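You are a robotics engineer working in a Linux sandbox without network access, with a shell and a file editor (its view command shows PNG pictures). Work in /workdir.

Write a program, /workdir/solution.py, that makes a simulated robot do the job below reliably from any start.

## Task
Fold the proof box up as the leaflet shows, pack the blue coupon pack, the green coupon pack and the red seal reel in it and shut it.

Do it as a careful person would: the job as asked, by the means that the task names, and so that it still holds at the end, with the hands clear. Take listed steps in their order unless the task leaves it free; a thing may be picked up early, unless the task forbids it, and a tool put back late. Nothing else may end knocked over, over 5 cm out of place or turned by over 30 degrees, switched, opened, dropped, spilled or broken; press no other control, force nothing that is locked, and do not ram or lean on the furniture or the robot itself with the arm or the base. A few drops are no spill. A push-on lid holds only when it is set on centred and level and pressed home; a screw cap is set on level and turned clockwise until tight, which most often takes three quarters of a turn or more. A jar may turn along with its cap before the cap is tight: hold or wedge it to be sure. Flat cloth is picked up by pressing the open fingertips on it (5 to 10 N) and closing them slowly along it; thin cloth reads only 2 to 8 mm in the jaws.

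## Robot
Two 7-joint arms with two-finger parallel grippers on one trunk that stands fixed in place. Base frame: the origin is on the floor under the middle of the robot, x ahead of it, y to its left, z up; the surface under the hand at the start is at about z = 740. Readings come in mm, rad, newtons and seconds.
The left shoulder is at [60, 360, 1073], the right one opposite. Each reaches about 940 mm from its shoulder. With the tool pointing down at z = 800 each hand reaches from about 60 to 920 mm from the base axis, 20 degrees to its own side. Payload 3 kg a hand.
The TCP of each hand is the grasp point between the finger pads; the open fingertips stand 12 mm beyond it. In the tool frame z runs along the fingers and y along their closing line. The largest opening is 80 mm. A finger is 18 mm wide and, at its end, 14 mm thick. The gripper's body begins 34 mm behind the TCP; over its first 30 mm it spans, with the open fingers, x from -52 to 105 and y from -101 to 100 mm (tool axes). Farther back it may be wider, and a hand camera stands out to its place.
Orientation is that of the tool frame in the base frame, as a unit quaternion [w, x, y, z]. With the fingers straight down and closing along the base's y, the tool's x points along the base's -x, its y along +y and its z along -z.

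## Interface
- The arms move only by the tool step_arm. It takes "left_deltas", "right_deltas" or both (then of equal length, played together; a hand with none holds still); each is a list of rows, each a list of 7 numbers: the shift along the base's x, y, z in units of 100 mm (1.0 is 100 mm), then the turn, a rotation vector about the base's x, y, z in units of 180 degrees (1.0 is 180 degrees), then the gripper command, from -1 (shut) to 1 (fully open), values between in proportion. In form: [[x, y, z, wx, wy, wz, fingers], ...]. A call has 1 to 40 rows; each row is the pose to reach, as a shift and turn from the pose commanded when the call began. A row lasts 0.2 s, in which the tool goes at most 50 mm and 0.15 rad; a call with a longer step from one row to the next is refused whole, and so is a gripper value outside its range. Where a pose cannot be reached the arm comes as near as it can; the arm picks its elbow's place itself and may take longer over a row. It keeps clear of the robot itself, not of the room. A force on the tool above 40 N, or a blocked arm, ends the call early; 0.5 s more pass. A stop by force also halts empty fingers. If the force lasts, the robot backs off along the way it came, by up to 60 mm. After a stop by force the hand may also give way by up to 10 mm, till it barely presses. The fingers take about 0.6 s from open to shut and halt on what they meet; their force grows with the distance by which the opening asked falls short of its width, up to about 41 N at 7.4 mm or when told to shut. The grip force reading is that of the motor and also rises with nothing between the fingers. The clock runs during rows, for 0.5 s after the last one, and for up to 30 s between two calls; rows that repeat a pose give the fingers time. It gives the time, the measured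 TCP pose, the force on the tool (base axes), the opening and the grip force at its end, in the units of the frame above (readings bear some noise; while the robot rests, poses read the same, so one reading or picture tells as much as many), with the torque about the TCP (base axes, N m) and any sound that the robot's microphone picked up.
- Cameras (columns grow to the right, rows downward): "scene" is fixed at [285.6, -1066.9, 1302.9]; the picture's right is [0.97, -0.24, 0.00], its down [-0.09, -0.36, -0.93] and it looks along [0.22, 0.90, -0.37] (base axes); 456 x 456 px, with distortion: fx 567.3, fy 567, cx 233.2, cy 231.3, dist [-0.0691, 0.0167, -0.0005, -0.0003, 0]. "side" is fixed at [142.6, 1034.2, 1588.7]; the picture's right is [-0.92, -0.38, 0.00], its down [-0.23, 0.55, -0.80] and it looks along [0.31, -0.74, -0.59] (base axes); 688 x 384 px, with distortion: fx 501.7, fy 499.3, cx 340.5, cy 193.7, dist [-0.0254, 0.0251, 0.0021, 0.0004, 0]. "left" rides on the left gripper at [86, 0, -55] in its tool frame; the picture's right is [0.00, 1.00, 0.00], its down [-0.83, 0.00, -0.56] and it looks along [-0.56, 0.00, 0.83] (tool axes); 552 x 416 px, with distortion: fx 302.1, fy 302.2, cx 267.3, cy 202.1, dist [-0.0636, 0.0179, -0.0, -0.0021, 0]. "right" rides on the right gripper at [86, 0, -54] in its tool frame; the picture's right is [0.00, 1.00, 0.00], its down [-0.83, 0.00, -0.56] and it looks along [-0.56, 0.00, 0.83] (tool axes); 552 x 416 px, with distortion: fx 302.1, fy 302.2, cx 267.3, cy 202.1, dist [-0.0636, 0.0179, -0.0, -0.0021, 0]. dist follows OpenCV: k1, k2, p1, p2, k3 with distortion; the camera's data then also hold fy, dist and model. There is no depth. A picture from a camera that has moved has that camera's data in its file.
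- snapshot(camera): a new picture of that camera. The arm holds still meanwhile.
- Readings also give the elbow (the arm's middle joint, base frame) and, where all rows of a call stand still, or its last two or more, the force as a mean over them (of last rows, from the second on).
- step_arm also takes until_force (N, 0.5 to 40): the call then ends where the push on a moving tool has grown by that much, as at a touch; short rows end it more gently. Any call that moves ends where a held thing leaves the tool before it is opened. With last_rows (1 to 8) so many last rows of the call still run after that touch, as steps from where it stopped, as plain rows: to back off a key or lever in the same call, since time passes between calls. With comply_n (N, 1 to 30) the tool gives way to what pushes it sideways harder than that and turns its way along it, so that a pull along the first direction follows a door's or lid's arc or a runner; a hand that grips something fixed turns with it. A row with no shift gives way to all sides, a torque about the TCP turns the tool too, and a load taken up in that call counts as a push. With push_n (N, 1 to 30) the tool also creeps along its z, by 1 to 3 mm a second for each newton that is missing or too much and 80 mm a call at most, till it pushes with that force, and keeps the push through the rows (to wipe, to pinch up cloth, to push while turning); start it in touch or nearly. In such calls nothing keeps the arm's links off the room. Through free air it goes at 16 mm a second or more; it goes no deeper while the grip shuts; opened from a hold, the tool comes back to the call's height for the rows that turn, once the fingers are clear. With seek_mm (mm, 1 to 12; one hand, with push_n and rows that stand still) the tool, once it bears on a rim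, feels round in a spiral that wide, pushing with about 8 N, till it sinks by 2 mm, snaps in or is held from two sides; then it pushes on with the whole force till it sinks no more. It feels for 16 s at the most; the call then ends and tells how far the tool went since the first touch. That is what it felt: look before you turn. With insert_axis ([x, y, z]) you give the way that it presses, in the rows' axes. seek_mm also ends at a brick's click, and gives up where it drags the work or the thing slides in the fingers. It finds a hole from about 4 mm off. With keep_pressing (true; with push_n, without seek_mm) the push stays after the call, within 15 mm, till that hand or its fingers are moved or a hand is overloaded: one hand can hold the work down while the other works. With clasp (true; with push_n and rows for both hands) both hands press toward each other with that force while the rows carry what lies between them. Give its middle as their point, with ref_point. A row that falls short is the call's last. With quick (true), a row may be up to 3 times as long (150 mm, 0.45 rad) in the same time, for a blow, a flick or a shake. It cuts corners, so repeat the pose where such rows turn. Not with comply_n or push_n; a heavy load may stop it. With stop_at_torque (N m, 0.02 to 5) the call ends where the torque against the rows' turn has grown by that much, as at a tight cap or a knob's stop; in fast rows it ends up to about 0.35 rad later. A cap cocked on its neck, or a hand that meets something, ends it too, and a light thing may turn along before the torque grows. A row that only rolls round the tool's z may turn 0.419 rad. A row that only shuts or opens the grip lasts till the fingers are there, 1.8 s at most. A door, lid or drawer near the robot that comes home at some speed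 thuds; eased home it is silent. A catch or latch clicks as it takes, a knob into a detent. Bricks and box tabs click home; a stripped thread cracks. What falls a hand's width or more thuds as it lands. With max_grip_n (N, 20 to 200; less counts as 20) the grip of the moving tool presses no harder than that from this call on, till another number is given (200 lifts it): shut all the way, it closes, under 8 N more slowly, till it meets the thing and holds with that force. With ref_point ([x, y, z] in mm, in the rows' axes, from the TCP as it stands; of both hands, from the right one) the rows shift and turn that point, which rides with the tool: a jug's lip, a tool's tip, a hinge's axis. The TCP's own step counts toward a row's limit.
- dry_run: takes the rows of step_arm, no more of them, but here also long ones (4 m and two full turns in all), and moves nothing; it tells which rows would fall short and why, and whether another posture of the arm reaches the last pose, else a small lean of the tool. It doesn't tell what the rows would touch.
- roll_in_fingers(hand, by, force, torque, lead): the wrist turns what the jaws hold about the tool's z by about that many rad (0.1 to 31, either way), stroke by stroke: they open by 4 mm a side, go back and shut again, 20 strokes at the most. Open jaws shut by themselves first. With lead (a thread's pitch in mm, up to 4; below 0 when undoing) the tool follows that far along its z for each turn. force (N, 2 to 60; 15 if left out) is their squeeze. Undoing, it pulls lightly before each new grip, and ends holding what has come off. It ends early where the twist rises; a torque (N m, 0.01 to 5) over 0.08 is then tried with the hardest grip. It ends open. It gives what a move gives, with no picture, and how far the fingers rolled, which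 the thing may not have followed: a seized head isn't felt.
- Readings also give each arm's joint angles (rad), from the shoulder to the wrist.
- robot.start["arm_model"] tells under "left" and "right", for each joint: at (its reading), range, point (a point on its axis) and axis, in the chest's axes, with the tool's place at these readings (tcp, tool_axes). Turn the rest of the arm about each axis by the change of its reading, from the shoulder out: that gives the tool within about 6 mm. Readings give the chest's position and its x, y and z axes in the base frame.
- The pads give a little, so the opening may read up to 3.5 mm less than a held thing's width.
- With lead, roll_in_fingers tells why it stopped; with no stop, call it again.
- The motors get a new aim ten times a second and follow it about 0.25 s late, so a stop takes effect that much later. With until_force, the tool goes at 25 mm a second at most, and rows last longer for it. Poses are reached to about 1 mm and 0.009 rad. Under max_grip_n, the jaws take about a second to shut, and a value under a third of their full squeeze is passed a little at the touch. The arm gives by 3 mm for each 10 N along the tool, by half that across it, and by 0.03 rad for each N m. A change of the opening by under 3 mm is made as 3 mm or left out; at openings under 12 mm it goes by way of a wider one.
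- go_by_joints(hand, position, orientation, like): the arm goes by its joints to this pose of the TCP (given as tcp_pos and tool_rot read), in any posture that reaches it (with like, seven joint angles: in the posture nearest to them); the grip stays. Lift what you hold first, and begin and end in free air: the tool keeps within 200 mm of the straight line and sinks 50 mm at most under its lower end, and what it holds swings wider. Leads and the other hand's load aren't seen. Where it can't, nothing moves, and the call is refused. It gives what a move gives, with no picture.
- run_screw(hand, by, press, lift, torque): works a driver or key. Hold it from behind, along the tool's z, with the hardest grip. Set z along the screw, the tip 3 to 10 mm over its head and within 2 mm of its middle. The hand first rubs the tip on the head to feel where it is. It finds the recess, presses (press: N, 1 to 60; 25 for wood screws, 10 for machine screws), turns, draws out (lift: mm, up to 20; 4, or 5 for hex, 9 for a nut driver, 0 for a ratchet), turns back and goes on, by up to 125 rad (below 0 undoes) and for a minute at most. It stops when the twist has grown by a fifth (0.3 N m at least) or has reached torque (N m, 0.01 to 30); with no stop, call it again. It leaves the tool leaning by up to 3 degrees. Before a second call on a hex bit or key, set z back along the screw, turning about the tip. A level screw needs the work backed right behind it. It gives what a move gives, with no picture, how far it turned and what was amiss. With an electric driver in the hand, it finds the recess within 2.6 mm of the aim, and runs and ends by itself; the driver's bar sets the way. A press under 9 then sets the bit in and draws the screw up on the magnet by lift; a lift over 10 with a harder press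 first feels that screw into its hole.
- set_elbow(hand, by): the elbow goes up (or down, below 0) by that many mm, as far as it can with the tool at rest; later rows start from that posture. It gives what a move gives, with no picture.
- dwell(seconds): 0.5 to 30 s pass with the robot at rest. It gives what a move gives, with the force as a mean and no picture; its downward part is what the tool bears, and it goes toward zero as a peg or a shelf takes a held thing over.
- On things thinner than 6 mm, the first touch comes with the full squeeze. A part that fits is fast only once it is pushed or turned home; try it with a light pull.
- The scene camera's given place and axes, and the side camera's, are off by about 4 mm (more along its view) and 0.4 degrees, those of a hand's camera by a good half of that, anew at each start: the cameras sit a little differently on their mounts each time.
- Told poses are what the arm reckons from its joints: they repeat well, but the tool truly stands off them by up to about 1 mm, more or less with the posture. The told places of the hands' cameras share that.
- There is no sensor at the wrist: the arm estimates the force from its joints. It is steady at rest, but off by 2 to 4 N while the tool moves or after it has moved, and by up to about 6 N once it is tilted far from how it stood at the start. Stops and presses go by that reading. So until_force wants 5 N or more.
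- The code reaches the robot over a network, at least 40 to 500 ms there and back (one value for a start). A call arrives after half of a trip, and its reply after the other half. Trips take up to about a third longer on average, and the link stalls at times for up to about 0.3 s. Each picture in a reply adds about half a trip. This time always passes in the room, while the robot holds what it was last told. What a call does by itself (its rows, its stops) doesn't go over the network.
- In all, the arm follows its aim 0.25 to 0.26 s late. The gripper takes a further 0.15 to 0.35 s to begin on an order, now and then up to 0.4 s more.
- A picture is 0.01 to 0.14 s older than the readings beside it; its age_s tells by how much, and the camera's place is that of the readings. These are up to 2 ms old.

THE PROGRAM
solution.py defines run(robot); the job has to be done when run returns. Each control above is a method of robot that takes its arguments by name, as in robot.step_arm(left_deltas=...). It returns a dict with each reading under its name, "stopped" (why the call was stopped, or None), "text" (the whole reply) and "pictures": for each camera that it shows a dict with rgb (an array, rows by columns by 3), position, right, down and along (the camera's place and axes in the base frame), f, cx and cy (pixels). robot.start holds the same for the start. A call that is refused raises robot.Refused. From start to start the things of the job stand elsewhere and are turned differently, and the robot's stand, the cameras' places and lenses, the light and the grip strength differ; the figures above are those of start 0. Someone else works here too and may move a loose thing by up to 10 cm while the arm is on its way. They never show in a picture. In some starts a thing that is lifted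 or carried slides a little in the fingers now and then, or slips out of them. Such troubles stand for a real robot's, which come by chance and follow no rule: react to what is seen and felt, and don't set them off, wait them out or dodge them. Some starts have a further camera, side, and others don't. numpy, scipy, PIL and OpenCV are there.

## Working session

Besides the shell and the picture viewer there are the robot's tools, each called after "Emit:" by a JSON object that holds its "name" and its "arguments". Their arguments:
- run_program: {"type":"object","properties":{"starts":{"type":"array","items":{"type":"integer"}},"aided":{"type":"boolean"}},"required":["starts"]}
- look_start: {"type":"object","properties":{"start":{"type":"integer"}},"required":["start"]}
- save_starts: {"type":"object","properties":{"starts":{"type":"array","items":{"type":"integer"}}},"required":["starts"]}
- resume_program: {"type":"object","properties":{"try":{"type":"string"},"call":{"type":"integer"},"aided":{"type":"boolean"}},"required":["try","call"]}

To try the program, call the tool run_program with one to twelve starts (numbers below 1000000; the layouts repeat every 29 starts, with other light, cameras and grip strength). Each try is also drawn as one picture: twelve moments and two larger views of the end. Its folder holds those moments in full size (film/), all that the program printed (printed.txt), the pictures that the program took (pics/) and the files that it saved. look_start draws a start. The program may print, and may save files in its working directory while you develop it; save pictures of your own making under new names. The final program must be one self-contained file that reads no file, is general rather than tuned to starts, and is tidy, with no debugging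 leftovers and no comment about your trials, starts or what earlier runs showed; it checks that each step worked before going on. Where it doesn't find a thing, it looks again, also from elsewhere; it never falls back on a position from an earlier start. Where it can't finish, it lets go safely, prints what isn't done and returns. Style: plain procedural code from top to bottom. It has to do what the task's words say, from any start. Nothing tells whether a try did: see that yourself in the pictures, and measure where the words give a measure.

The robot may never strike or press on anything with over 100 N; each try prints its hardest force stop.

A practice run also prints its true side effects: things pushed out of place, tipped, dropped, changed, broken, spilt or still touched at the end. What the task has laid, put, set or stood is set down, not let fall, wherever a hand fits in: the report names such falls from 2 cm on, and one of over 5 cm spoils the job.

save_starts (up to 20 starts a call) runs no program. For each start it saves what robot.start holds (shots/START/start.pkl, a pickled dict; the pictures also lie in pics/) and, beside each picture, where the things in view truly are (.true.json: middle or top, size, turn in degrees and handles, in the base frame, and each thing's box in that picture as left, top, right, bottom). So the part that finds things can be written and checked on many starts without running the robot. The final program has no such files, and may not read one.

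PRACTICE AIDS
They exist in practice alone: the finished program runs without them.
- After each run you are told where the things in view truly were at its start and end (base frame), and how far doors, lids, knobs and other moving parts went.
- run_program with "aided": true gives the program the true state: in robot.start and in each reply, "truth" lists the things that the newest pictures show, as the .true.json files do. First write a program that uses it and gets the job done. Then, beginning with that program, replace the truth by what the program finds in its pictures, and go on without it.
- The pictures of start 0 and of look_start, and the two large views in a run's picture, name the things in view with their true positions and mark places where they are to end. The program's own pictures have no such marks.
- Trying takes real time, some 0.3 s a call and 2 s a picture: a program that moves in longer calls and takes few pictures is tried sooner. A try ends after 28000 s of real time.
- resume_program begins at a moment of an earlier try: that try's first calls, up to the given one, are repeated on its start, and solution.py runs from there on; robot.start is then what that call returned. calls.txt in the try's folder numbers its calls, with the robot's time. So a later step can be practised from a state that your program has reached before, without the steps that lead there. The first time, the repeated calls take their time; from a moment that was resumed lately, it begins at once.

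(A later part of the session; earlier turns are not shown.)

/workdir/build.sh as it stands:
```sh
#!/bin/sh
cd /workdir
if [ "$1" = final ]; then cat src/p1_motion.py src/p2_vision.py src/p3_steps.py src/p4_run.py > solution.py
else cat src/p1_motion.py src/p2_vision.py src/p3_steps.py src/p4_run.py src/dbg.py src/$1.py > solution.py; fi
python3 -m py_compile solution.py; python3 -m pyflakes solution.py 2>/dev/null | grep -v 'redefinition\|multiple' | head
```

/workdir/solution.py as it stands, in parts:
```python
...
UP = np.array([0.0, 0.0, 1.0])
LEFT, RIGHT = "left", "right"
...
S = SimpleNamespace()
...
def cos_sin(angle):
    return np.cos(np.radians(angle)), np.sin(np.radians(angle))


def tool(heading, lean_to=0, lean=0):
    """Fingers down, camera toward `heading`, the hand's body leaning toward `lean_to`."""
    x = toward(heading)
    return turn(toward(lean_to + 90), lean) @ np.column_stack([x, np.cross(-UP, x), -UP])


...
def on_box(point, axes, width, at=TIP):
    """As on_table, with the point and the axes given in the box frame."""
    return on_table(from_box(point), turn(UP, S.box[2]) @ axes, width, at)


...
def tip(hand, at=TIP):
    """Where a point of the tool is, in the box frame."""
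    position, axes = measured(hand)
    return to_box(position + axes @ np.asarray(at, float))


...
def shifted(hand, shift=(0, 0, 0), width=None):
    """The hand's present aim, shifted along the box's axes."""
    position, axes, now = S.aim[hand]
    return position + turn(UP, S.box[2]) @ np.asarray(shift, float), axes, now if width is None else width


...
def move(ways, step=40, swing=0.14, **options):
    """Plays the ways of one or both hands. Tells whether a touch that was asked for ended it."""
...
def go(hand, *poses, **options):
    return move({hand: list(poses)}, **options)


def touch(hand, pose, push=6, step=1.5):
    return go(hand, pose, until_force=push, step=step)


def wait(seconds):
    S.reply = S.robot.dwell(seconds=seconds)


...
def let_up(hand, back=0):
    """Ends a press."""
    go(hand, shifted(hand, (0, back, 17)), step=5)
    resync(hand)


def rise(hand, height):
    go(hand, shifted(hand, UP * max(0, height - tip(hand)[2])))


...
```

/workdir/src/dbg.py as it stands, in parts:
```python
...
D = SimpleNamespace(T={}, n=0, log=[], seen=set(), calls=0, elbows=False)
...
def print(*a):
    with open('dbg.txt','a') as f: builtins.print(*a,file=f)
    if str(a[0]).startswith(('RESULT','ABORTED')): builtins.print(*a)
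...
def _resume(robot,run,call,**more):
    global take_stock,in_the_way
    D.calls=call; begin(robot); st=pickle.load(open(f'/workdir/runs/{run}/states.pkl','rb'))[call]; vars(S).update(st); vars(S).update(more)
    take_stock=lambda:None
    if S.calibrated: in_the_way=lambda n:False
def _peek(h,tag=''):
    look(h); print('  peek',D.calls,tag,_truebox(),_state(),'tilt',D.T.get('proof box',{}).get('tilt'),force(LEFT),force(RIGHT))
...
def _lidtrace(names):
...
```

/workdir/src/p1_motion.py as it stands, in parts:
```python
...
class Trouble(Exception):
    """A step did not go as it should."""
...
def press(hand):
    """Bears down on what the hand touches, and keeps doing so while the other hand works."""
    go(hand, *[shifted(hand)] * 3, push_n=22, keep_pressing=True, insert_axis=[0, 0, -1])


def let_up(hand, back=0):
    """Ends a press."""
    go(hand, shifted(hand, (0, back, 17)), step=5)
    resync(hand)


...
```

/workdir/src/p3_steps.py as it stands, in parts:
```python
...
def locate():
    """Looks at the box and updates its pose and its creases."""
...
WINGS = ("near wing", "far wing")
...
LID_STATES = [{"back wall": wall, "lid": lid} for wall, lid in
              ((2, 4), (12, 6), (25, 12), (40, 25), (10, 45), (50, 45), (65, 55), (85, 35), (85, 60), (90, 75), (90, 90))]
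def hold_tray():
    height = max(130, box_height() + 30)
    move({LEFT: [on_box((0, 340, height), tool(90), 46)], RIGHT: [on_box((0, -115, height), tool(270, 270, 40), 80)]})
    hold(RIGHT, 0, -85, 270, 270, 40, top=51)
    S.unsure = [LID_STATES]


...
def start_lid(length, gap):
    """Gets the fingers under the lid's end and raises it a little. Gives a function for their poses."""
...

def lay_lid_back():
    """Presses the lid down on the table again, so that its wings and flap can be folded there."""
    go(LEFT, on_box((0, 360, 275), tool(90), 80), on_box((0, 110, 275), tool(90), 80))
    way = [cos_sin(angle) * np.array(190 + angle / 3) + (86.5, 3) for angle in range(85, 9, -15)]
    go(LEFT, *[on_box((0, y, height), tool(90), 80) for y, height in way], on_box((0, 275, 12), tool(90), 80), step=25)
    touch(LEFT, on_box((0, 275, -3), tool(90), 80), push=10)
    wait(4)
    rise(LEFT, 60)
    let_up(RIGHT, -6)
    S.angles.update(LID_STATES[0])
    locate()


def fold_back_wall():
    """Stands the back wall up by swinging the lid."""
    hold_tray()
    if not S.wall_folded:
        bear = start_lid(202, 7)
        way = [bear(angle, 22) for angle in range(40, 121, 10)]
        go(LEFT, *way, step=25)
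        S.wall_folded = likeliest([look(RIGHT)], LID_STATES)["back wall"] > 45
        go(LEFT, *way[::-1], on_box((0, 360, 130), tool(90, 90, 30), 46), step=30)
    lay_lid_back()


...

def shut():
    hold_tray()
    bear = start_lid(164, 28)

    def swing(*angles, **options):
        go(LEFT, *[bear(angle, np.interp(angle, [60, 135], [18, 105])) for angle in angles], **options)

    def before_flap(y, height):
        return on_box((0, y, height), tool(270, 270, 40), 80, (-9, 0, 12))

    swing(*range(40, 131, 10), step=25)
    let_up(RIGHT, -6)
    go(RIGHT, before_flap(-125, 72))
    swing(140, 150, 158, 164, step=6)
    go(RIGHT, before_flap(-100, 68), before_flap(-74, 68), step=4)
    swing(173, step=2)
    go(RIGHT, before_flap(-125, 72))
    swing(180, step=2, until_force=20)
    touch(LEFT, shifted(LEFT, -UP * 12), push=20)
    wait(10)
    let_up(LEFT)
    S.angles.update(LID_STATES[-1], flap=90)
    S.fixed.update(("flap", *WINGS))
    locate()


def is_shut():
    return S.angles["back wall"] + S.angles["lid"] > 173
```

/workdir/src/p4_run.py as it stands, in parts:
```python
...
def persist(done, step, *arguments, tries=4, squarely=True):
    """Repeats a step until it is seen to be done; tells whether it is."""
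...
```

Emit:
{"name": "resume_program", "arguments": {"try": "runs/074_start27", "call": 501, "aided": true}}

```text
start 27: the program ran to its end; ended at 923 s after 47 calls; force stops 0; side effects: none; picture: runs/079_start27/film.png
truly, at the start (base frame, mm): proof box middle [614.0, -26.0, 741.0], turned 50.0 degrees; blue coupon pack middle [736.0, 325.0, 750.0], turned -136.0 degrees; proof box inside top [612.0, -25.0, 743.0], turned 50.0 degrees; green coupon pack middle [519.0, 465.0, 750.0], turned 172.0 degrees; red seal reel middle [598.0, -354.0, 751.0], turned 96.0 degrees; proof box left side middle [539.0, -115.0, 741.0], turned to 0.0 degrees (shut 90.0, open 0.0); proof box left front ear middle [626.0, -187.0, 741.0], turned to -0.0 degrees (shut 90.0, open 0.0); proof box left back ear middle [455.0, -44.0, 741.0], turned to 0.0 degrees (shut 90.0, open 0.0); proof box front wall middle [699.0, -98.0, 741.0], turned to -0.0 degrees (shut 90.0, open 0.0); proof box wall top middle [720.0, -115.0, 741.0], turned to -0.0 degrees (shut 90.0, open 0.0); proof box inner wall middle [740.0, -133.0, 741.0], turned to 0.0 degrees (shut 90.0, open 0.0); proof box right lid wing middle [513.0, 195.0, 741.0], turned to 0.0 degrees (shut 90.0, open 0.0); proof box back wall middle [529.0, 45.0, 741.0], turned to -0.0 degrees (shut 90.0, open 0.0); proof box right back ear middle [603.0, 133.0, 741.0], turned to 0.0 degrees (shut 90.0, open 0.0); proof box right side middle [688.0, 62.0, 741.0], turned to 0.0 degrees (shut 90.0, open 0.0); proof box right front ear middle [774.0, -10.0, 741.0], turned to -0.0 degrees (shut 90.0, open 0.0)
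truly, at the end (base frame, mm): proof box middle [566.0, -126.0, 741.0], turned 1.0 degrees; blue coupon pack middle [592.0, -80.0, 753.0], turned -178.0 degrees; proof box inside top [566.0, -124.0, 743.0], turned 1.0 degrees; green coupon pack middle [593.0, -149.0, 753.0], turned -179.0 degrees; red seal reel middle [513.0, -124.0, 754.0], turned 97.0 degrees; proof box lid flap middle [565.0, -65.0, 946.0], turned to 51.8 degrees (shut 90.0, open 0.0); proof box lid middle [565.0, -29.0, 859.0], turned to 51.3 degrees (shut 90.0, open 0.0); proof box right lid wing middle [652.0, -46.0, 858.0], turned to 89.4 degrees (shut 90.0, open 0.0); proof box left lid wing middle [478.0, -49.0, 858.0], turned to 88.5 degrees (shut 90.0, open 0.0); proof box wall top middle [568.0, -209.0, 790.0], turned to 90.3 degrees (shut 90.0, open 0.0); proof box inner wall middle [568.0, -205.0, 766.0], turned to 88.8 degrees (shut 90.0, open 0.0); proof box front wall middle [568.0, -212.0, 766.0], turned to 89.4 degrees (shut 90.0, open 0.0); proof box right front ear middle [630.0, -208.0, 766.0], turned to 89.6 degrees (shut 90.0, open 0.0); proof box left front ear middle [505.0, -210.0, 766.0], turned to 89.6 degrees (shut 90.0, open 0.0); proof box right side middle [658.0, -124.0, 766.0], turned to 89.2 degrees (shut 90.0, open 0.0); proof box left side middle [475.0, -127.0, 766.0], turned to 89.2 degrees (shut 90.0, open 0.0)
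truly, parts that move: proof box left side turns from 90 (shut) to 0 (open) degrees: 0 at the start, 0 to 143.9 on the way, 89.2 at the end; proof box left front ear turns from 90 (shut) to 0 (open) degrees: -0 at the start, -21.8 to 144.7 on the way, 89.6 at the end; proof box left back ear turns from 90 (shut) to 0 (open) degrees: 0 at the start, -21.8 to 153.5 on the way, 88.2 at the end; proof box front wall turns from 90 (shut) to 0 (open) degrees: -0 at the start, -0 to 91.6 on the way, 89.4 at the end; proof box wall top turns from 90 (shut) to 0 (open) degrees: -0 at the start, -0 to 97.2 on the way, 90.3 at the end; proof box inner wall turns from 90 (shut) to 0 (open) degrees: 0 at the start, 0 to 110.5 on the way, 88.8 at the end; proof box right lid wing turns from 90 (shut) to 0 (open) degrees: 0 at the start, 0 to 151.9 on the way, 89.4 at the end; proof box back wall turns from 90 (shut) to 0 (open) degrees: -0 at the start, -0.6 to 90.6 on the way, 69.8 at the end
```

```bash
cd /workdir; cut -c1-230 runs/079_start27/dbg.txt
```

```text
  525 L1178 l bw 90.5 lid 35.9 lf None fwY [-89.9   1. ] flaphinge None L [ 47.4 100.1] [0.  5.8] R [-71.6  62.3] [ 0.3 22.7]
  527 L1179 r bw 90.5 lid 35.5 lf None fwY [-89.9   1. ] flaphinge None L [47.8 99.4] [0.4 4. ] R [-77.3  71. ] [ 1.1 -0.1]
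  529 L1180 r bw 90.5 lid 35.1 lf None fwY [-90.9   1. ] flaphinge None L [47.9 99.4] [1.  3.9] R [-124.1   72.6] [0.7 2.1]
  531 L1181 l bw 90.5 lid 71.3 lf 64.4 fwY [-93.9   1. ] flaphinge [-75.9 100. ] L [30.5 67. ] [-1.2  3.4] R [-124.6   72.4] [-0.3  1.4]
  533 L1182 r bw 90.5 lid 67.1 lf 106.3 fwY [-93.9   2. ] flaphinge [-71.9 112. ] L [31.3 70.5] [3.1 9.8] R [-73.9  68.1] [-2.8 -0.3]
  535 L1183 l bw 90.6 lid 67.7 lf 109.6 fwY [-96.9   2. ] flaphinge [-74.9 110. ] L [28.6 69.5] [ 6.2 24.9] R [-74.5  66. ] [-3.4 -5.2]
  537 L1184 r bw 89.9 lid 81.8 lf 64.7 fwY [-96.9   1. ] flaphinge [-84.9  73. ] L [27.5 58.7] [-0.2  4. ] R [-124.5   72.7] [0.6 3. ]
  539 L1185 l bw 90.5 lid 84.9 lf 46.6 fwY [-96.9   1. ] flaphinge [-86.9  62. ] L [26.4 56. ] [ 2.3 12.3] R [-124.5   72.6] [0.1 3.3]
  541 L1186 l bw 90.5 lid 84.7 lf 48.0 fwY [-96.9   1. ] flaphinge [-86.9  63. ] L [25.7 56.3] [0.4 4.5] R [-124.5   72.5] [-0.1  2.5]
  544 L1188 l bw 86.8 lid 71.4 lf 51.6 fwY [-96.9   1. ] flaphinge [-72.9 110. ] L [27.1 71.7] [-0.8  1.1] R [-124.6   72.4] [-0.2  2.5]
#548 shut: [ 565.9 -122.8    0.7] err [-0.5  2.9 -0.3] | bw=55 lid=48 | TRUE fw=89 iw=89 lfe=90 llw=88 ls=89 lid=51 lf=52 rfe=90 rlw=89 rs=89 wt=90
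```

```bash
cd /workdir; python3 - <<'E'
s=open('src/p3_steps.py').read()
i=s.index('def shut():'); j=s.index('def is_shut():')
s=s[:i]+'''def shut():
    """Swings the lid over with one hand, while the other steers the flap in behind the front wall."""
    first_overlap = 85 if S.angles["back wall"] + S.angles["lid"] > 60 else 18
    hold_tray()
    bear = start_lid(164, 28)

    def lid_at(*angles):
        return [bear(angle, np.interp(angle, [60, 130, 162], [first_overlap, 85, 100])) for angle in angles]

    def before_flap(y, height):
        return on_box((0, y, height), tool(270, 270, 40), 80, (-9, 0, 12))

    go(LEFT, *lid_at(*range(40, 131, 10)), step=25)
    let_up(RIGHT, -6)
    go(RIGHT, before_flap(-135, 90))
    go(LEFT, *lid_at(140, 150, 157), step=6)
    for y in (-70.5, -74.5, -66.5):
        go(LEFT, *lid_at(162), step=4)
        go(RIGHT, before_flap(-110, 90), before_flap(-86, 88), before_flap(y, 78), step=4)
        move({LEFT: lid_at(169, 173), RIGHT: [before_flap(y - 1, 66), before_flap(y - 14, 66)]}, step=2)
        go(RIGHT, before_flap(-135, 90))
        if not touch(LEFT, *lid_at(180), push=11) or tip(LEFT, (-9, 0, 12))[2] < 53:
            break
    touch(LEFT, shifted(LEFT, -UP * 14), push=20)
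    wait(10)
    let_up(LEFT)
    S.angles.update(LID_STATES[-1], flap=90)
    S.fixed.update(("flap", *WINGS))
    locate()


'''+s[j:]
open('src/p3_steps.py','w').write(s)
E
./build.sh t3; grep -n 'def shut' solution.py
```

```text
1168:def shut():
```

Emit:
{"name": "resume_program", "arguments": {"try": "runs/074_start27", "call": 501, "aided": true}}

```text
start 27: the program ran to its end; ended at 889 s after 26 calls; force stops 1, the hardest at 40 N; side effects: proof box lid is still touched; picture: runs/080_start27/film.png
truly, at the start (base frame, mm): proof box middle [614.0, -26.0, 741.0], turned 50.0 degrees; blue coupon pack middle [736.0, 325.0, 750.0], turned -136.0 degrees; proof box inside top [612.0, -25.0, 743.0], turned 50.0 degrees; green coupon pack middle [519.0, 465.0, 750.0], turned 172.0 degrees; red seal reel middle [598.0, -354.0, 751.0], turned 96.0 degrees; proof box left side middle [539.0, -115.0, 741.0], turned to 0.0 degrees (shut 90.0, open 0.0); proof box left front ear middle [626.0, -187.0, 741.0], turned to -0.0 degrees (shut 90.0, open 0.0); proof box left back ear middle [455.0, -44.0, 741.0], turned to 0.0 degrees (shut 90.0, open 0.0); proof box front wall middle [699.0, -98.0, 741.0], turned to -0.0 degrees (shut 90.0, open 0.0); proof box wall top middle [720.0, -115.0, 741.0], turned to -0.0 degrees (shut 90.0, open 0.0); proof box inner wall middle [740.0, -133.0, 741.0], turned to 0.0 degrees (shut 90.0, open 0.0); proof box right lid wing middle [513.0, 195.0, 741.0], turned to 0.0 degrees (shut 90.0, open 0.0); proof box back wall middle [529.0, 45.0, 741.0], turned to -0.0 degrees (shut 90.0, open 0.0); proof box right back ear middle [603.0, 133.0, 741.0], turned to 0.0 degrees (shut 90.0, open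 0.0); proof box right side middle [688.0, 62.0, 741.0], turned to 0.0 degrees (shut 90.0, open 0.0); proof box right front ear middle [774.0, -10.0, 741.0], turned to -0.0 degrees (shut 90.0, open 0.0)
truly, at the end (base frame, mm): proof box middle [566.0, -118.0, 741.0], turned 1.0 degrees; blue coupon pack middle [592.0, -72.0, 753.0], turned -178.0 degrees; proof box inside top [566.0, -116.0, 743.0], turned 1.0 degrees; green coupon pack middle [592.0, -141.0, 753.0], turned -179.0 degrees; red seal reel middle [513.0, -117.0, 754.0], turned 97.0 degrees; proof box wall top middle [568.0, -201.0, 790.0], turned to 90.3 degrees (shut 90.0, open 0.0); proof box lid middle [566.0, -79.0, 856.0], turned to 35.3 degrees (shut 90.0, open 0.0); proof box inner wall middle [568.0, -197.0, 766.0], turned to 88.8 degrees (shut 90.0, open 0.0); proof box front wall middle [568.0, -204.0, 766.0], turned to 89.4 degrees (shut 90.0, open 0.0); proof box right front ear middle [630.0, -200.0, 766.0], turned to 89.6 degrees (shut 90.0, open 0.0); proof box left lid wing middle [478.0, -98.0, 847.0], turned to 88.5 degrees (shut 90.0, open 0.0); proof box right lid wing middle [653.0, -95.0, 847.0], turned to 89.5 degrees (shut 90.0, open 0.0); proof box back wall middle [565.0, -31.0, 766.0], turned to 90.5 degrees (shut 90.0, open 0.0); proof box lid flap middle [567.0, -146.0, 918.0], turned to 64.6 degrees (shut 90.0, open 0.0); proof box left back ear middle [500.0, -36.0, 766.0], turned to 90.1 degrees (shut 90.0, open 0.0); proof box right back ear middle [630.0, -33.0, 766.0], turned to 90.1 degrees (shut 90.0, open 0.0)
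truly, parts that move: proof box left side turns from 90 (shut) to 0 (open) degrees: 0 at the start, 0 to 89.2 on the way, 89.2 at the end; proof box left front ear turns from 90 (shut) to 0 (open) degrees: -0 at the start, -0 to -0 on the way, -0 at the end; proof box left back ear turns from 90 (shut) to 0 (open) degrees: 0 at the start, 0 to 90.1 on the way, 90.1 at the end; proof box front wall turns from 90 (shut) to 0 (open) degrees: -0 at the start, -0 to 90.2 on the way, 89.4 at the end; proof box wall top turns from 90 (shut) to 0 (open) degrees: -0 at the start, -0 to 90.3 on the way, 90.3 at the end; proof box inner wall turns from 90 (shut) to 0 (open) degrees: 0 at the start, 0 to 89.5 on the way, 88.8 at the end; proof box right lid wing turns from 90 (shut) to 0 (open) degrees: 0 at the start, 0 to 89.5 on the way, 89.5 at the end; proof box back wall turns from 90 (shut) to 0 (open) degrees: -0 at the start, -0 to 90.5 on the way, 90.5 at the end
```

```bash
cd /workdir; cut -c1-230 runs/080_start27/dbg.txt
```

```text
  525 L1180 l bw 90.5 lid 35.9 lf 64.6 fwY [-89.9   1. ] flaphinge [-13.9 181. ] L [ 38.9 112.2] [0.5 2.6] R [-71.   62.1] [ 1.6 22. ]
  #526 [889] shut/let_up/traced stopped in row 3 (right hand): the force on the tool passed its limit at 40 N (the readings are from ('r', [567.0, -200.0, 806.0], [-4.1, 0.3, 1.4])
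  527 L1181 r bw 90.5 lid 35.3 lf 64.6 fwY [-89.9   1. ] flaphinge [-12.9 182. ] L [ 39.3 111.9] [0.5 1.9] R [-71.7  62.7] [0.3 1.4]
T stopped in row 3 (right hand): the force on the tool passed its limit at 40 N (the readings are from after the stop); the commanded pose is now the measured one
```

```bash
cd /workdir; python3 - <<'E'
s=open('src/p3_steps.py').read()
s=s.replace('let_up(RIGHT, -6)','let_up(RIGHT)')
open('src/p3_steps.py','w').write(s)
s=open('src/p1_motion.py').read()
s=s.replace('''def let_up(hand, back=0):
    """Ends a press."""
    go(hand, shifted(hand, (0, back, 17)), step=5)
''','''def let_up(hand):
    """Ends a press."""
    go(hand, shifted(hand, UP * 17), step=5)
''')
open('src/p1_motion.py','w').write(s)
E
./build.sh t3
```

```text
(no output)
```

Emit:
{"name": "resume_program", "arguments": {"try": "runs/074_start27", "call": 501, "aided": true}}

```text
start 27: the program ran to its end; ended at 926 s after 49 calls; force stops 0; side effects: none; picture: runs/081_start27/film.png
truly, at the start (base frame, mm): proof box middle [614.0, -26.0, 741.0], turned 50.0 degrees; blue coupon pack middle [736.0, 325.0, 750.0], turned -136.0 degrees; proof box inside top [612.0, -25.0, 743.0], turned 50.0 degrees; green coupon pack middle [519.0, 465.0, 750.0], turned 172.0 degrees; red seal reel middle [598.0, -354.0, 751.0], turned 96.0 degrees; proof box left side middle [539.0, -115.0, 741.0], turned to 0.0 degrees (shut 90.0, open 0.0); proof box left front ear middle [626.0, -187.0, 741.0], turned to -0.0 degrees (shut 90.0, open 0.0); proof box left back ear middle [455.0, -44.0, 741.0], turned to 0.0 degrees (shut 90.0, open 0.0); proof box front wall middle [699.0, -98.0, 741.0], turned to -0.0 degrees (shut 90.0, open 0.0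); proof box wall top middle [720.0, -115.0, 741.0], turned to -0.0 degrees (shut 90.0, open 0.0); proof box inner wall middle [740.0, -133.0, 741.0], turned to 0.0 degrees (shut 90.0, open 0.0); proof box right lid wing middle [513.0, 195.0, 741.0], turned to 0.0 degrees (shut 90.0, open 0.0); proof box back wall middle [529.0, 45.0, 741.0], turned to -0.0 degrees (shut 90.0, open 0.0); proof box right back ear middle [603.0, 133.0, 741.0], turned to 0.0 degrees (shut 90.0, open 0.0); proof box right side middle [688.0, 62.0, 741.0], turned to 0.0 degrees (shut 90.0, open 0.0); proof box right front ear middle [774.0, -10.0, 741.0], turned to -0.0 degrees (shut 90.0, open 0.0)
truly, at the end (base frame, mm): proof box middle [566.0, -116.0, 741.0], turned 1.0 degrees; blue coupon pack middle [591.0, -70.0, 753.0], turned -178.0 degrees; proof box inside top [566.0, -114.0, 743.0], turned 1.0 degrees; green coupon pack middle [592.0, -139.0, 753.0], turned -179.0 degrees; red seal reel middle [513.0, -115.0, 754.0], turned 97.0 degrees; proof box wall top middle [567.0, -199.0, 790.0], turned to 90.0 degrees (shut 90.0, open 0.0); proof box lid middle [566.0, -109.0, 786.0], turned to 94.3 degrees (shut 90.0, open 0.0); proof box inner wall middle [567.0, -195.0, 766.0], turned to 89.1 degrees (shut 90.0, open 0.0); proof box front wall middle [567.0, -203.0, 766.0], turned to 89.4 degrees (shut 90.0, open 0.0); proof box lid flap middle [567.0, -191.0, 763.0], turned to 85.5 degrees (shut 90.0, open 0.0); proof box right lid wing middle [653.0, -110.0, 767.0], turned to 88.7 degrees (shut 90.0, open 0.0); proof box right side middle [657.0, -114.0, 766.0], turned to 89.6 degrees (shut 90.0, open 0.0); proof box left lid wing middle [478.0, -113.0, 767.0], turned to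 88.1 degrees (shut 90.0, open 0.0); proof box left side middle [474.0, -117.0, 766.0], turned to 89.6 degrees (shut 90.0, open 0.0); proof box back wall middle [564.0, -28.0, 766.0], turned to 88.0 degrees (shut 90.0, open 0.0); proof box right back ear middle [629.0, -31.0, 766.0], turned to 89.4 degrees (shut 90.0, open 0.0)
truly, parts that move: proof box left side turns from 90 (shut) to 0 (open) degrees: 0 at the start, 0 to 89.6 on the way, 89.6 at the end; proof box left front ear turns from 90 (shut) to 0 (open) degrees: -0 at the start, -0 to -0 on the way, -0 at the end; proof box left back ear turns from 90 (shut) to 0 (open) degrees: 0 at the start, 0 to 90.1 on the way, 89.4 at the end; proof box front wall turns from 90 (shut) to 0 (open) degrees: -0 at the start, -0 to 90.1 on the way, 89.4 at the end; proof box wall top turns from 90 (shut) to 0 (open) degrees: -0 at the start, -0 to 90.1 on the way, 90 at the end; proof box inner wall turns from 90 (shut) to 0 (open) degrees: 0 at the start, 0 to 89.5 on the way, 89.1 at the end; proof box right lid wing turns from 90 (shut) to 0 (open) degrees: 0 at the start, 0 to 89.5 on the way, 88.7 at the end; proof box back wall turns from 90 (shut) to 0 (open) degrees: -0 at the start, -0 to 90.5 on the way, 88 at the end
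```

```bash
cd /workdir; cut -c1-230 runs/081_start27/dbg.txt
```

```text
  525 L1180 l bw 90.5 lid 35.6 lf 64.6 fwY [-89.9   1. ] flaphinge [-12.9 181. ] L [ 39.  111.9] [0.4 2.3] R [-71.1  62.1] [ 1.2 21.1]
  527 L1181 r bw 90.5 lid 36.3 lf 64.6 fwY [-89.9   1. ] flaphinge [-14.9 180. ] L [ 38.7 111.3] [0.4 1.6] R [-70.8  70.5] [0.2 0.1]
  529 L1182 r bw 90.5 lid 36.1 lf 64.6 fwY [-89.9   1. ] flaphinge [-14.9 180. ] L [ 38.8 111.3] [0.  1.6] R [-135.    90.4] [1.5 0.9]
  531 L1183 l bw 90.5 lid 64.2 lf 64.5 fwY [-90.9   1. ] flaphinge [-64.9 119. ] L [27.2 77. ] [-1.7  2.5] R [-135.5   90.4] [0.6 1.4]
  533 L1185 l bw 90.5 lid 69.7 lf 64.5 fwY [-90.9   1. ] flaphinge [-70.9 105. ] L [26.1 71.3] [-2.3  1.6] R [-135.5   90.3] [0.6 1.5]
  535 L1186 r bw 85.4 lid 76.2 lf 100.9 fwY [-89.9   1. ] flaphinge [-66.9 101. ] L [26.5 71.3] [0.2 1.4] R [-71.2  79.1] [-3.5  2.9]
  537 L1187 l bw 86.7 lid 85.3 lf 91.0 fwY [-87.9   1. ] flaphinge [-73.9  72. ] L [23.5 60.5] [0.8 4.3] R [-84.9  66.6] [1.  1.6]
  539 L1188 r bw 86.8 lid 86.6 lf 90.6 fwY [-87.9   1. ] flaphinge [-74.9  68. ] L [23.2 59.3] [-0.4  2.5] R [-135.    90.4] [1.3 2.2]
  541 L1189 l bw 87.5 lid 93.8 lf 85.9 fwY [-87.9   1. ] flaphinge [-75.9  46. ] L [22.3 52.7] [-0.8  4.3] R [-135.1   90.5] [1.1 2.4]
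  543 L1191 l bw 88.2 lid 94.2 lf 85.7 fwY [-87.9   1. ] flaphinge [-75.9  43. ] L [21.7 51.6] [-0.7  4.4] R [-135.2   90.5] [0.4 2.8]
  546 L1193 l bw 88.0 lid 94.3 lf 85.5 fwY [-87.9   1. ] flaphinge [-75.9  43. ] L [22.3 67.6] [-0.2 -0.6] R [-135.1   90.4] [0.5 2.9]
#550 shut: [ 565.3 -114.8    0.8] err [-0.3  0.8 -0.1] | bw=85 lid=92 | TRUE bw=88 fw=89 iw=89 llw=88 ls=90 lid=94 lf=86 rbe=89 rlw=89 rs=90 wt=90
```

```bash
cd /workdir
cat > src/t3.py <<'E'
def _half():
    hold_tray()
    bear = start_lid(164, 28)
    def lid_at(*angles):
        return [bear(angle, np.interp(angle, [60, 130, 162], [18, 85, 100])) for angle in angles]
    go(LEFT, *lid_at(*range(40, 131, 10)), step=25)
    let_up(RIGHT); go(RIGHT,on_box((0, -135, 90), tool(270, 270, 40), 80, (-9, 0, 12)))
    go(LEFT, *lid_at(140, 150, 157,165), step=6); touch(LEFT,*lid_at(180),push=11)
    raise Trouble('test')
def run(robot):
    _resume(robot,'074_start27',501)
    persist(is_shut,_half,tries=1,squarely=False)
    _lidtrace(['shut'])
    print('RESULT',persist(is_shut, shut, tries=3, squarely=False))
    for _ in range(3): wait(30); _peek(RIGHT,str(D.T['lid']['now']))
E
./build.sh t3
```

```text
(no output)
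```

Emit:
{"name": "resume_program", "arguments": {"try": "runs/074_start27", "call": 501, "aided": true}}

```text
start 27: the program ran to its end; ended at 1236 s after 200 calls; force stops 1, the hardest at 40 N; side effects: none; picture: runs/082_start27/film.png
truly, at the start (base frame, mm): proof box middle [614.0, -26.0, 741.0], turned 50.0 degrees; blue coupon pack middle [736.0, 325.0, 750.0], turned -136.0 degrees; proof box inside top [612.0, -25.0, 743.0], turned 50.0 degrees; green coupon pack middle [519.0, 465.0, 750.0], turned 172.0 degrees; red seal reel middle [598.0, -354.0, 751.0], turned 96.0 degrees; proof box left side middle [539.0, -115.0, 741.0], turned to 0.0 degrees (shut 90.0, open 0.0); proof box left front ear middle [626.0, -187.0, 741.0], turned to -0.0 degrees (shut 90.0, open 0.0); proof box left back ear middle [455.0, -44.0, 741.0], turned to 0.0 degrees (shut 90.0, open 0.0); proof box front wall middle [699.0, -98.0, 741.0], turned to -0.0 degrees (shut 90.0, open 0.0); proof box wall top middle [720.0, -115.0, 741.0], turned to -0.0 degrees (shut 90.0, open 0.0); proof box inner wall middle [740.0, -133.0, 741.0], turned to 0.0 degrees (shut 90.0, open 0.0); proof box right lid wing middle [513.0, 195.0, 741.0], turned to 0.0 degrees (shut 90.0, open 0.0); proof box back wall middle [529.0, 45.0, 741.0], turned to -0.0 degrees (shut 90.0, open 0.0); proof box right back ear middle [603.0, 133.0, 741.0], turned to 0.0 degrees (shut 90.0, open 0.0); proof box right side middle [688.0, 62.0, 741.0], turned to 0.0 degrees (shut 90.0, open 0.0); proof box right front ear middle [774.0, -10.0, 741.0], turned to -0.0 degrees (shut 90.0, open 0.0)
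truly, at the end (base frame, mm): proof box middle [582.0, -192.0, 741.0], turned 1.0 degrees; blue coupon pack middle [608.0, -149.0, 753.0], turned 180.0 degrees; proof box inside top [582.0, -191.0, 743.0], turned 1.0 degrees; green coupon pack middle [609.0, -214.0, 753.0], turned -179.0 degrees; red seal reel middle [529.0, -190.0, 754.0], turned 98.0 degrees; proof box lid flap middle [581.0, -123.0, 953.0], turned to 24.8 degrees (shut 90.0, open 0.0); proof box left lid wing middle [494.0, -113.0, 857.0], turned to 88.7 degrees (shut 90.0, open 0.0); proof box lid middle [581.0, -93.0, 858.0], turned to 53.1 degrees (shut 90.0, open 0.0); proof box left side middle [491.0, -194.0, 766.0], turned to 91.5 degrees (shut 90.0, open 0.0); proof box wall top middle [583.0, -276.0, 789.0], turned to 92.6 degrees (shut 90.0, open 0.0); proof box right lid wing middle [669.0, -111.0, 857.0], turned to 88.5 degrees (shut 90.0, open 0.0); proof box left back ear middle [517.0, -109.0, 765.0], turned to 88.8 degrees (shut 90.0, open 0.0); proof box inner wall middle [583.0, -272.0, 766.0], turned to 86.5 degrees (shut 90.0, open 0.0); proof box front wall middle [583.0, -279.0, 766.0], turned to 89.4 degrees (shut 90.0, open 0.0); proof box back wall middle [581.0, -90.0, 760.0], turned to 49.8 degrees (shut 90.0, open 0.0); proof box right side middle [673.0, -191.0, 766.0], turned to 90.6 degrees (shut 90.0, open 0.0)
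truly, parts that move: proof box left side turns from 90 (shut) to 0 (open) degrees: 0 at the start, 0 to 91.6 on the way, 91.5 at the end; proof box left front ear turns from 90 (shut) to 0 (open) degrees: -0 at the start, -0 to 90.5 on the way, 89.6 at the end; proof box left back ear turns from 90 (shut) to 0 (open) degrees: 0 at the start, 0 to 114.9 on the way, 88.8 at the end; proof box front wall turns from 90 (shut) to 0 (open) degrees: -0 at the start, -0 to 90.7 on the way, 89.4 at the end; proof box wall top turns from 90 (shut) to 0 (open) degrees: -0 at the start, -0 to 92.9 on the way, 92.6 at the end; proof box inner wall turns from 90 (shut) to 0 (open) degrees: 0 at the start, 0 to 89.5 on the way, 86.5 at the end; proof box right lid wing turns from 90 (shut) to 0 (open) degrees: 0 at the start, 0 to 89.5 on the way, 88.5 at the end; proof box back wall turns from 90 (shut) to 0 (open) degrees: -0 at the start, -0 to 90.5 on the way, 49.8 at the end
RESULT False
```

```bash
cd /workdir; cut -c1-200 runs/082_start27/dbg.txt
```

```text
 half: test
  TROUBLE 528 [('_half', 1464)]
#537 persist: [ 567.7 -116.2    0.7] err [-0.5  3.   0. ] | bw=53 lid=43 flap=69 nw=90 fw=85 | TRUE bw=50 fw=89 iw=89 llw=88 ls=89 lid=47 lf=52 rbe=88 rlw=89 rs=89 wt=90
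  547 L1180 l bw 75.1 lid 58.4 lf 52.5 fwY [-89.8   1. ] flaphinge [-15.8 166. ] L [ 38.7 110.9] [1.  1.6] R [-70.8  62.4] [ 1.6 23.6]
  549 L1181 r bw 75.2 lid 58.3 lf 52.5 fwY [-89.8   1. ] flaphinge [-16.8 166. ] L [ 38.5 110.4] [0.9 1.1] R [-70.6  71.5] [0.  2.6]
  551 L1182 r bw 75.4 lid 58.3 lf 52.5 fwY [-89.8   1. ] flaphinge [-16.8 166. ] L [ 38.6 110.4] [1.8 0.2] R [-136.4   90.3] [1.4 2. ]
  553 L1183 l bw 84.8 lid 72.9 lf 52.8 fwY [-89.8   1. ] flaphinge [-62.8 111. ] L [26.5 76.2] [-1.4  2. ] R [-135.3   90.1] [1.8 0.7]
  555 L1185 l bw 85.5 lid 76.8 lf 52.8 fwY [-89.8   1. ] flaphinge [-67.8  99. ] L [26.2 70.6] [-1.   1.4] R [-135.3   90.2] [2.1 0.7]
  557 L1186 r bw 85.7 lid 77.7 lf 88.3 fwY [-84.8   1. ] flaphinge [-63.8  96. ] L [26.5 70.8] [0.6 1.5] R [-71.5  78.3] [-1.5  3.5]
  559 L1187 l bw 89.5 lid 76.3 lf 86.2 fwY [-83.8   1. ] flaphinge [-67.8  89. ] L [22.8 67.5] [ 2.7 16.3] R [-84.9  66.7] [0.  3.6]
  561 L1188 r bw 90.3 lid 75.5 lf 86.0 fwY [-83.8   1. ] flaphinge [-68.8  89. ] L [21.8 67.4] [ 1.4 15.8] R [-135.5   90. ] [-0.3  1.6]
  563 L1189 l bw 89.9 lid 76.6 lf 65.2 fwY [-83.8   1. ] flaphinge [-68.8  87. ] L [21.2 66.6] [-1.5  0.3] R [-135.5   89.1] [-1.2  1. ]
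  565 L1185 l bw 85.7 lid 77.6 lf 65.2 fwY [-83.8   1. ] flaphinge [-63.8  96. ] L [27.  70.7] [-1.5  1. ] R [-135.4   89. ] [-1.2  1.1]
  567 L1186 r bw 85.7 lid 77.8 lf 75.6 fwY [-82.8   1. ] flaphinge [-62.8  96. ] L [27.1 70.8] [-0.6  0.7] R [-75.   77.1] [-2.4  2.4]
  569 L1187 l bw 87.5 lid 85.8 lf 54.2 fwY [-82.8   1. ] flaphinge [-68.8  68. ] L [23.  59.8] [-2.4  3.9] R [-88.6  66.1] [2.3 2. ]
  571 L1188 r bw 87.3 lid 86.2 lf 52.8 fwY [-82.8   1. ] flaphinge [-68.8  68. ] L [23.2 59.7] [-1.   4.3] R [-134.9   90.3] [0.7 1.1]
  573 L1189 l bw 88.9 lid 87.5 lf 36.5 fwY [-82.8   1. ] flaphinge [-70.8  60. ] L [21.8 56.4] [-1.6 12.1] R [-135.4   90.2] [0.2 0.8]
  575 L1191 l bw 88.4 lid 89.3 lf 20.1 fwY [-82.8   1. ] flaphinge [-70.8  56. ] L [21.9 55.5] [-0.7  4.6] R [-135.3   90.2] [0.4 1. ]
  578 L1193 l bw 86.2 lid 78.3 lf 24.2 fwY [-82.8   1. ] flaphinge [-62.8  93. ] L [22.6 71. ] [-2.  1.] R [-135.3   90.1] [0.4 0.8]
  #581 go_by_joints left 
#583 shut: [ 569.5 -109.8    0.6] err [-0.3  2.4 -0. ] | bw=55 lid=52 | TRUE bw=53 lid=55 lf=24
  593 L1180 l bw 66.6 lid 59.8 lf 24.4 fwY [-97.3   1. ] flaphinge [ -1.3 177. ] L [ 44.8 116.8] [12.1 11.8] R [-76.6  62. ] [-8.1 22.4]
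  595 L1181 r bw 68.3 lid 58.7 lf 24.5 fwY [-102.3    1. ] flaphinge [ -9.3 176. ] L [ 38.8 114.8] [2.1 9.5] R [-71.1  69.9] [0.2 1.2]
  597 L1182 r bw 69.0 lid 58.5 lf 24.5 fwY [-102.3    1. ] flaphinge [-11.3 175. ] L [ 38.7 112.9] [2.1 6.1] R [-135.8   90.1] [-0.5  1.6]
  #598 [1010] persist/shut/traced stopped in row 7 (left hand): the force on the tool passed its limit at 40 N (the readings are from  ('l', [573.0, -69.0, 848.0], [0.7, 0.8, 2.0])
  599 L1183 l bw 70.1 lid 58.2 lf 24.8 fwY [-122.3    1. ] flaphinge [-33.3 175. ] L [28.2 99.2] [0.8 2. ] R [-135.6   90.2] [-0.8  2.7]
shut: stopped in row 7 (left hand): the force on the tool passed its limit at 40 N (the readings are from after the stop); the commanded pose is now the measured one
  TROUBLE 599 [('shut', 1183), ('go', 176), ('traced', 1446), ('move', 171)]
  #607 go_by_joints left 
#609 persist: [ 574.3 -142.9    0.9] err [-0.4  2.7 -0. ] | bw=53 lid=60 | TRUE iw=86 lfe=90 lf=27 rlw=87 wt=93
  619 L1180 l bw 66.1 lid 60.0 lf 26.6 fwY [-96.2   1. ] flaphinge [ -0.2 177. ] L [ 46.  116.8] [17.2 11.7] R [-76.1  61.9] [-5.4 18.9]
  621 L1181 r bw 67.7 lid 59.1 lf 26.6 fwY [-102.2    1. ] flaphinge [ -9.1 176. ] L [ 39.3 114.8] [1.8 6.6] R [-71.5  69.8] [1.8 0.8]
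  623 L1182 r bw 68.2 lid 58.8 lf 26.6 fwY [-102.2    1. ] flaphinge [-10.1 176. ] L [ 39.5 113.7] [1.4 4.8] R [-135.    89.5] [0.3 2.7]
  625 L1183 l bw 69.7 lid 58.7 lf 26.7 fwY [-129.2    1. ] flaphinge [-41.2 174. ] L [27.7 89.8] [ 5.6 21.4] R [-134.9   90.3] [-0.5  2.6]
  627 L1185 l bw 71.0 lid 58.4 lf 26.7 fwY [-130.2    1. ] flaphinge [-45.2 173. ] L [27.4 86.8] [ 7.2 29.2] R [-134.8   90.6] [-0.4  2.6]
  629 L1186 r bw 74.0 lid 57.7 lf 26.7 fwY [-131.2    2. ] flaphinge [-53.2 169. ] L [27.3 81.2] [ 3.2 19. ] R [-70.4  77.9] [0.  1.3]
  631 L1187 l bw 78.5 lid 58.9 lf 26.7 fwY [-132.2    2. ] flaphinge [-69.2 159. ] L [21.6 77.1] [ 2.9 31.3] R [-84.4  66.4] [0.4 2.2]
  633 L1188 r bw 80.9 lid 59.7 lf 26.7 fwY [-132.2    2. ] flaphinge [-77.2 152. ] L [22.  72.7] [ 0.5 23.4] R [-134.8   90.5] [0.5 3.6]
  635 L1189 l bw 81.9 lid 61.6 lf 26.7 fwY [-132.2    1. ] flaphinge [-83.2 146. ] L [19.1 72. ] [0.5 5.3] R [-134.5   90.3] [0.4 2.8]
  637 L1185 l bw 80.1 lid 60.7 lf 26.7 fwY [-133.2    1. ] flaphinge [-78.2 152. ] L [27.3 68.2] [-0.2  0.5] R [-134.6   90.2] [0.  2.9]
  639 L1186 r bw 79.3 lid 60.5 lf 81.1 fwY [-133.2    2. ] flaphinge [-75.2 154. ] L [27.5 68.6] [1.3 2.3] R [-76.5  79.1] [-4.1  4.5]
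  641 L1187 l bw 82.4 lid 63.5 lf 74.2 fwY [-133.2    2. ] flaphinge [-88.2 140. ] L [23.  66.2] [ 5.9 18.2] R [-89.4  66.2] [-3.3  0.1]
  643 L1188 r bw 84.9 lid 73.5 lf 28.3 fwY [-133.2    2. ] flaphinge [-107.2  109. ] L [22.  59.5] [-1.4  5.6] R [-135.4   90.2] [1.7 2.3]
  645 L1189 l bw 84.9 lid 73.2 lf 27.7 fwY [-133.2    1. ] flaphinge [-106.2  110. ] L [22.3 59.7] [-1.5  1.9] R [-135.    90.4] [1.4 2.2]
  647 L1185 l bw 78.6 lid 59.9 lf 27.7 fwY [-133.2    1. ] flaphinge [-72.2 157. ] L [28.6 69.3] [-1.3  0.3] R [-135.2   90.3] [1.4 2.1]
  649 L1186 r bw 78.0 lid 55.9 lf 22.8 fwY [-135.2    1. ] flaphinge [-65.2 166. ] L [28.3 70.9] [-0.4  2.7] R [-67.7  78.6] [ 1.1 -0.6]
  651 L1187 l bw 80.3 lid 61.4 lf 6.5 fwY [-136.2    2. ] flaphinge [-82.2 150. ] L [23.3 67.8] [ 2. 20.] R [-81.8  66. ] [-0.6 -0.4]
  653 L1188 r bw 81.2 lid 62.5 lf 24.5 fwY [-136.2    2. ] flaphinge [-86.2 145. ] L [22.5 66.6] [ 0.1 17.2] R [-136.2   91. ] [0.8 0.5]
  655 L1189 l bw 83.5 lid 66.9 lf 24.6 fwY [-135.2    1. ] flaphinge [-98.2 130. ] L [22.5 62.8] [0.1 0.2] R [-136.2   90.5] [1.3 1.3]
  657 L1191 l bw 84.8 lid 72.7 lf 24.5 fwY [-135.2    1. ] flaphinge [-109.2  112. ] L [21.4 59.4] [-1.2  3. ] R [-137.2   90.7] [1.5 0.8]
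  660 L1193 l bw 79.1 lid 60.1 lf 24.7 fwY [-136.2    1. ] flaphinge [-77.2 155. ] L [21.7 75.3] [-1.1  0.4] R [-137.4   90.7] [1.8 0.6]
  #663 go_by_joints left 
#678 shut: [ 577.8 -185.1  -89.3] err [ -4.4   7.3 -90.1] | bw=85 lid=35 | TRUE bw=50 llw=89 ls=92 lf=25
shut: the box does not look as it should
  TROUBLE 678 [('shut', 1196), ('locate', 1394), ('locate', 630)]
#695 persist: [ 577.8 -185.1  -89.3] err [ -4.4   7.3 -90.1] | bw=85 lid=35 | TRUE lbe=89
RESULT False
  peek 697 53.1 [ 582.2 -192.4    0.8] bw=50 fw=89 iw=86 lbe=89 llw=89 ls=92 lid=53 lf=25 rlw=88 rs=91 wt=93 tilt 0 [-1.9 -0.3  2.7] [-3.6  1.7 -1.6]
  peek 699 53.1 [ 582.2 -192.4    0.8] bw=50 fw=89 iw=86 lbe=89 llw=89 ls=92 lid=53 lf=25 rlw=88 rs=91 wt=93 tilt 0 [-1.9 -0.5  2.6] [-3.6  1.4 -1.4]
  peek 701 53.1 [ 582.2 -192.4    0.8] bw=50 fw=89 iw=86 lbe=89 llw=89 ls=92 lid=53 lf=25 rlw=88 rs=91 wt=93 tilt 0 [-1.8 -0.5  2.6] [-3.9  1.3 -1.3]
```

```bash
cd /workdir; python3 - <<'E'
s=open('src/p3_steps.py').read()
i=s.index('def shut():'); j=s.index('def is_shut():')
s=s[:i]+'''def shut():
    """Swings the lid over with one hand, while the other steers the flap in behind the front wall."""
    hold_tray()
    bear = start_lid(164, 28)

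    def lid_at(*angles):
        return [bear(angle, np.interp(angle, [60, 130, 164], [18, 85, 100])) for angle in angles]

    def before_flap(y, height):
        return on_box((0, y, height), tool(270, 270, 40), 80, (-9, 0, 12))

    go(LEFT, *lid_at(*range(40, 131, 10)), step=25)
    let_up(RIGHT)
    S.unsure.append([{"flap": angle} for angle in (25, 45, 65, 90)])
    go(RIGHT, before_flap(-135, 90))
    go(LEFT, *lid_at(140, 150, 157), step=6)
    for y, angle in ((-66, 164), (-60, 163), (-54, 165)):
        go(LEFT, *lid_at(angle), step=3)
        go(RIGHT, before_flap(-110, 90), before_flap(-90, 88), before_flap(-83, 78), before_flap(-81, 68),
           before_flap(y, 68), step=4)
        move({LEFT: lid_at(168, 171, 171), RIGHT: [before_flap(y - 3, 66), before_flap(y - 9, 66)]}, step=1.5)
        if tip(LEFT, (-9, 0, 12))[2] < 65.5:
            break
        go(LEFT, *lid_at(160), step=3)
        go(RIGHT, before_flap(-135, 72))
    else:
        raise Trouble("the flap does not go in")
    move({LEFT: lid_at(174, 174), RIGHT: [before_flap(y - 22, 68), before_flap(-135, 90)]}, step=4)
    go(LEFT, *lid_at(180), step=2)
    press_lid()


def press_lid():
    touch(LEFT, shifted(LEFT, -UP * 14), push=20)
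    wait(10)
    let_up(LEFT)
    S.angles.update(LID_STATES[-1], flap=90)
    locate()


'''+s[j:]
i=s.index('def lay_lid_back():'); j=s.index('def fold_back_wall():')
s=s[:i]+'''def lay_lid_back(first=85, rim=218):
    """Presses the lid down on the table again, along an arc that begins `rim` away from the box's back crease."""
    way = [cos_sin(angle) * np.interp(angle, [10, 85], [193, rim]) * np.ones(2) + (86.5, 3) for angle in range(first, 9, -15)]
    go(LEFT, on_box((0, 360, 275), tool(90), 80), on_box((0, way[0][0], 275), tool(90), 80))
    go(LEFT, *[on_box((0, y, height), tool(90), 80) for y, height in way], on_box((0, 275, 12), tool(90), 80), step=25)
    touch(LEFT, on_box((0, 275, -3), tool(90), 80), push=10)
    wait(4)
    rise(LEFT, 60)
    let_up(RIGHT)
    S.angles.update(LID_STATES[0])
    locate()


def reopen():
    """A lid that has sprung up is laid back, since from there its wings would catch on the ears."""
    hold_tray()
    lay_lid_back(130 if S.angles["back wall"] + S.angles["lid"] > 105 else 115, 202)


'''+s[j:]
s=s.replace("cos_sin(angle) * np.interp(angle, [10, 85], [193, rim]) * np.ones(2) + (86.5, 3)","np.multiply(cos_sin(angle), np.interp(angle, [10, 85], [193, rim])) + (86.5, 3)")
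open('src/p3_steps.py','w').write(s)
E
cat > src/t3.py <<'E'
def _half():
    hold_tray()
    bear = start_lid(164, 28)
    def lid_at(*angles):
        return [bear(angle, np.interp(angle, [60, 130, 162], [18, 85, 100])) for angle in angles]
    go(LEFT, *lid_at(*range(40, 131, 10)), step=25)
    S.unsure.append([{"flap": angle} for angle in (25, 45, 65, 90)])
    let_up(RIGHT); go(RIGHT,on_box((0, -135, 90), tool(270, 270, 40), 80, (-9, 0, 12)))
    go(LEFT, *lid_at(140, 150, 157,165), step=6); touch(LEFT,*lid_at(180),push=11)
    raise Trouble('test')
def run(robot):
    _resume(robot,'074_start27',501)
    persist(is_shut,_half,tries=1,squarely=False)
    persist(lid_lies_back,reopen,squarely=False)
    _lidtrace(['shut','press_lid'])
    print('RESULT',persist(is_shut, shut, tries=1, squarely=False))
    for _ in range(2): wait(30); _peek(RIGHT,str(D.T['lid']['now']))
E
./build.sh t3; grep -n 'def shut' solution.py
```

```text
1174:def shut():
```

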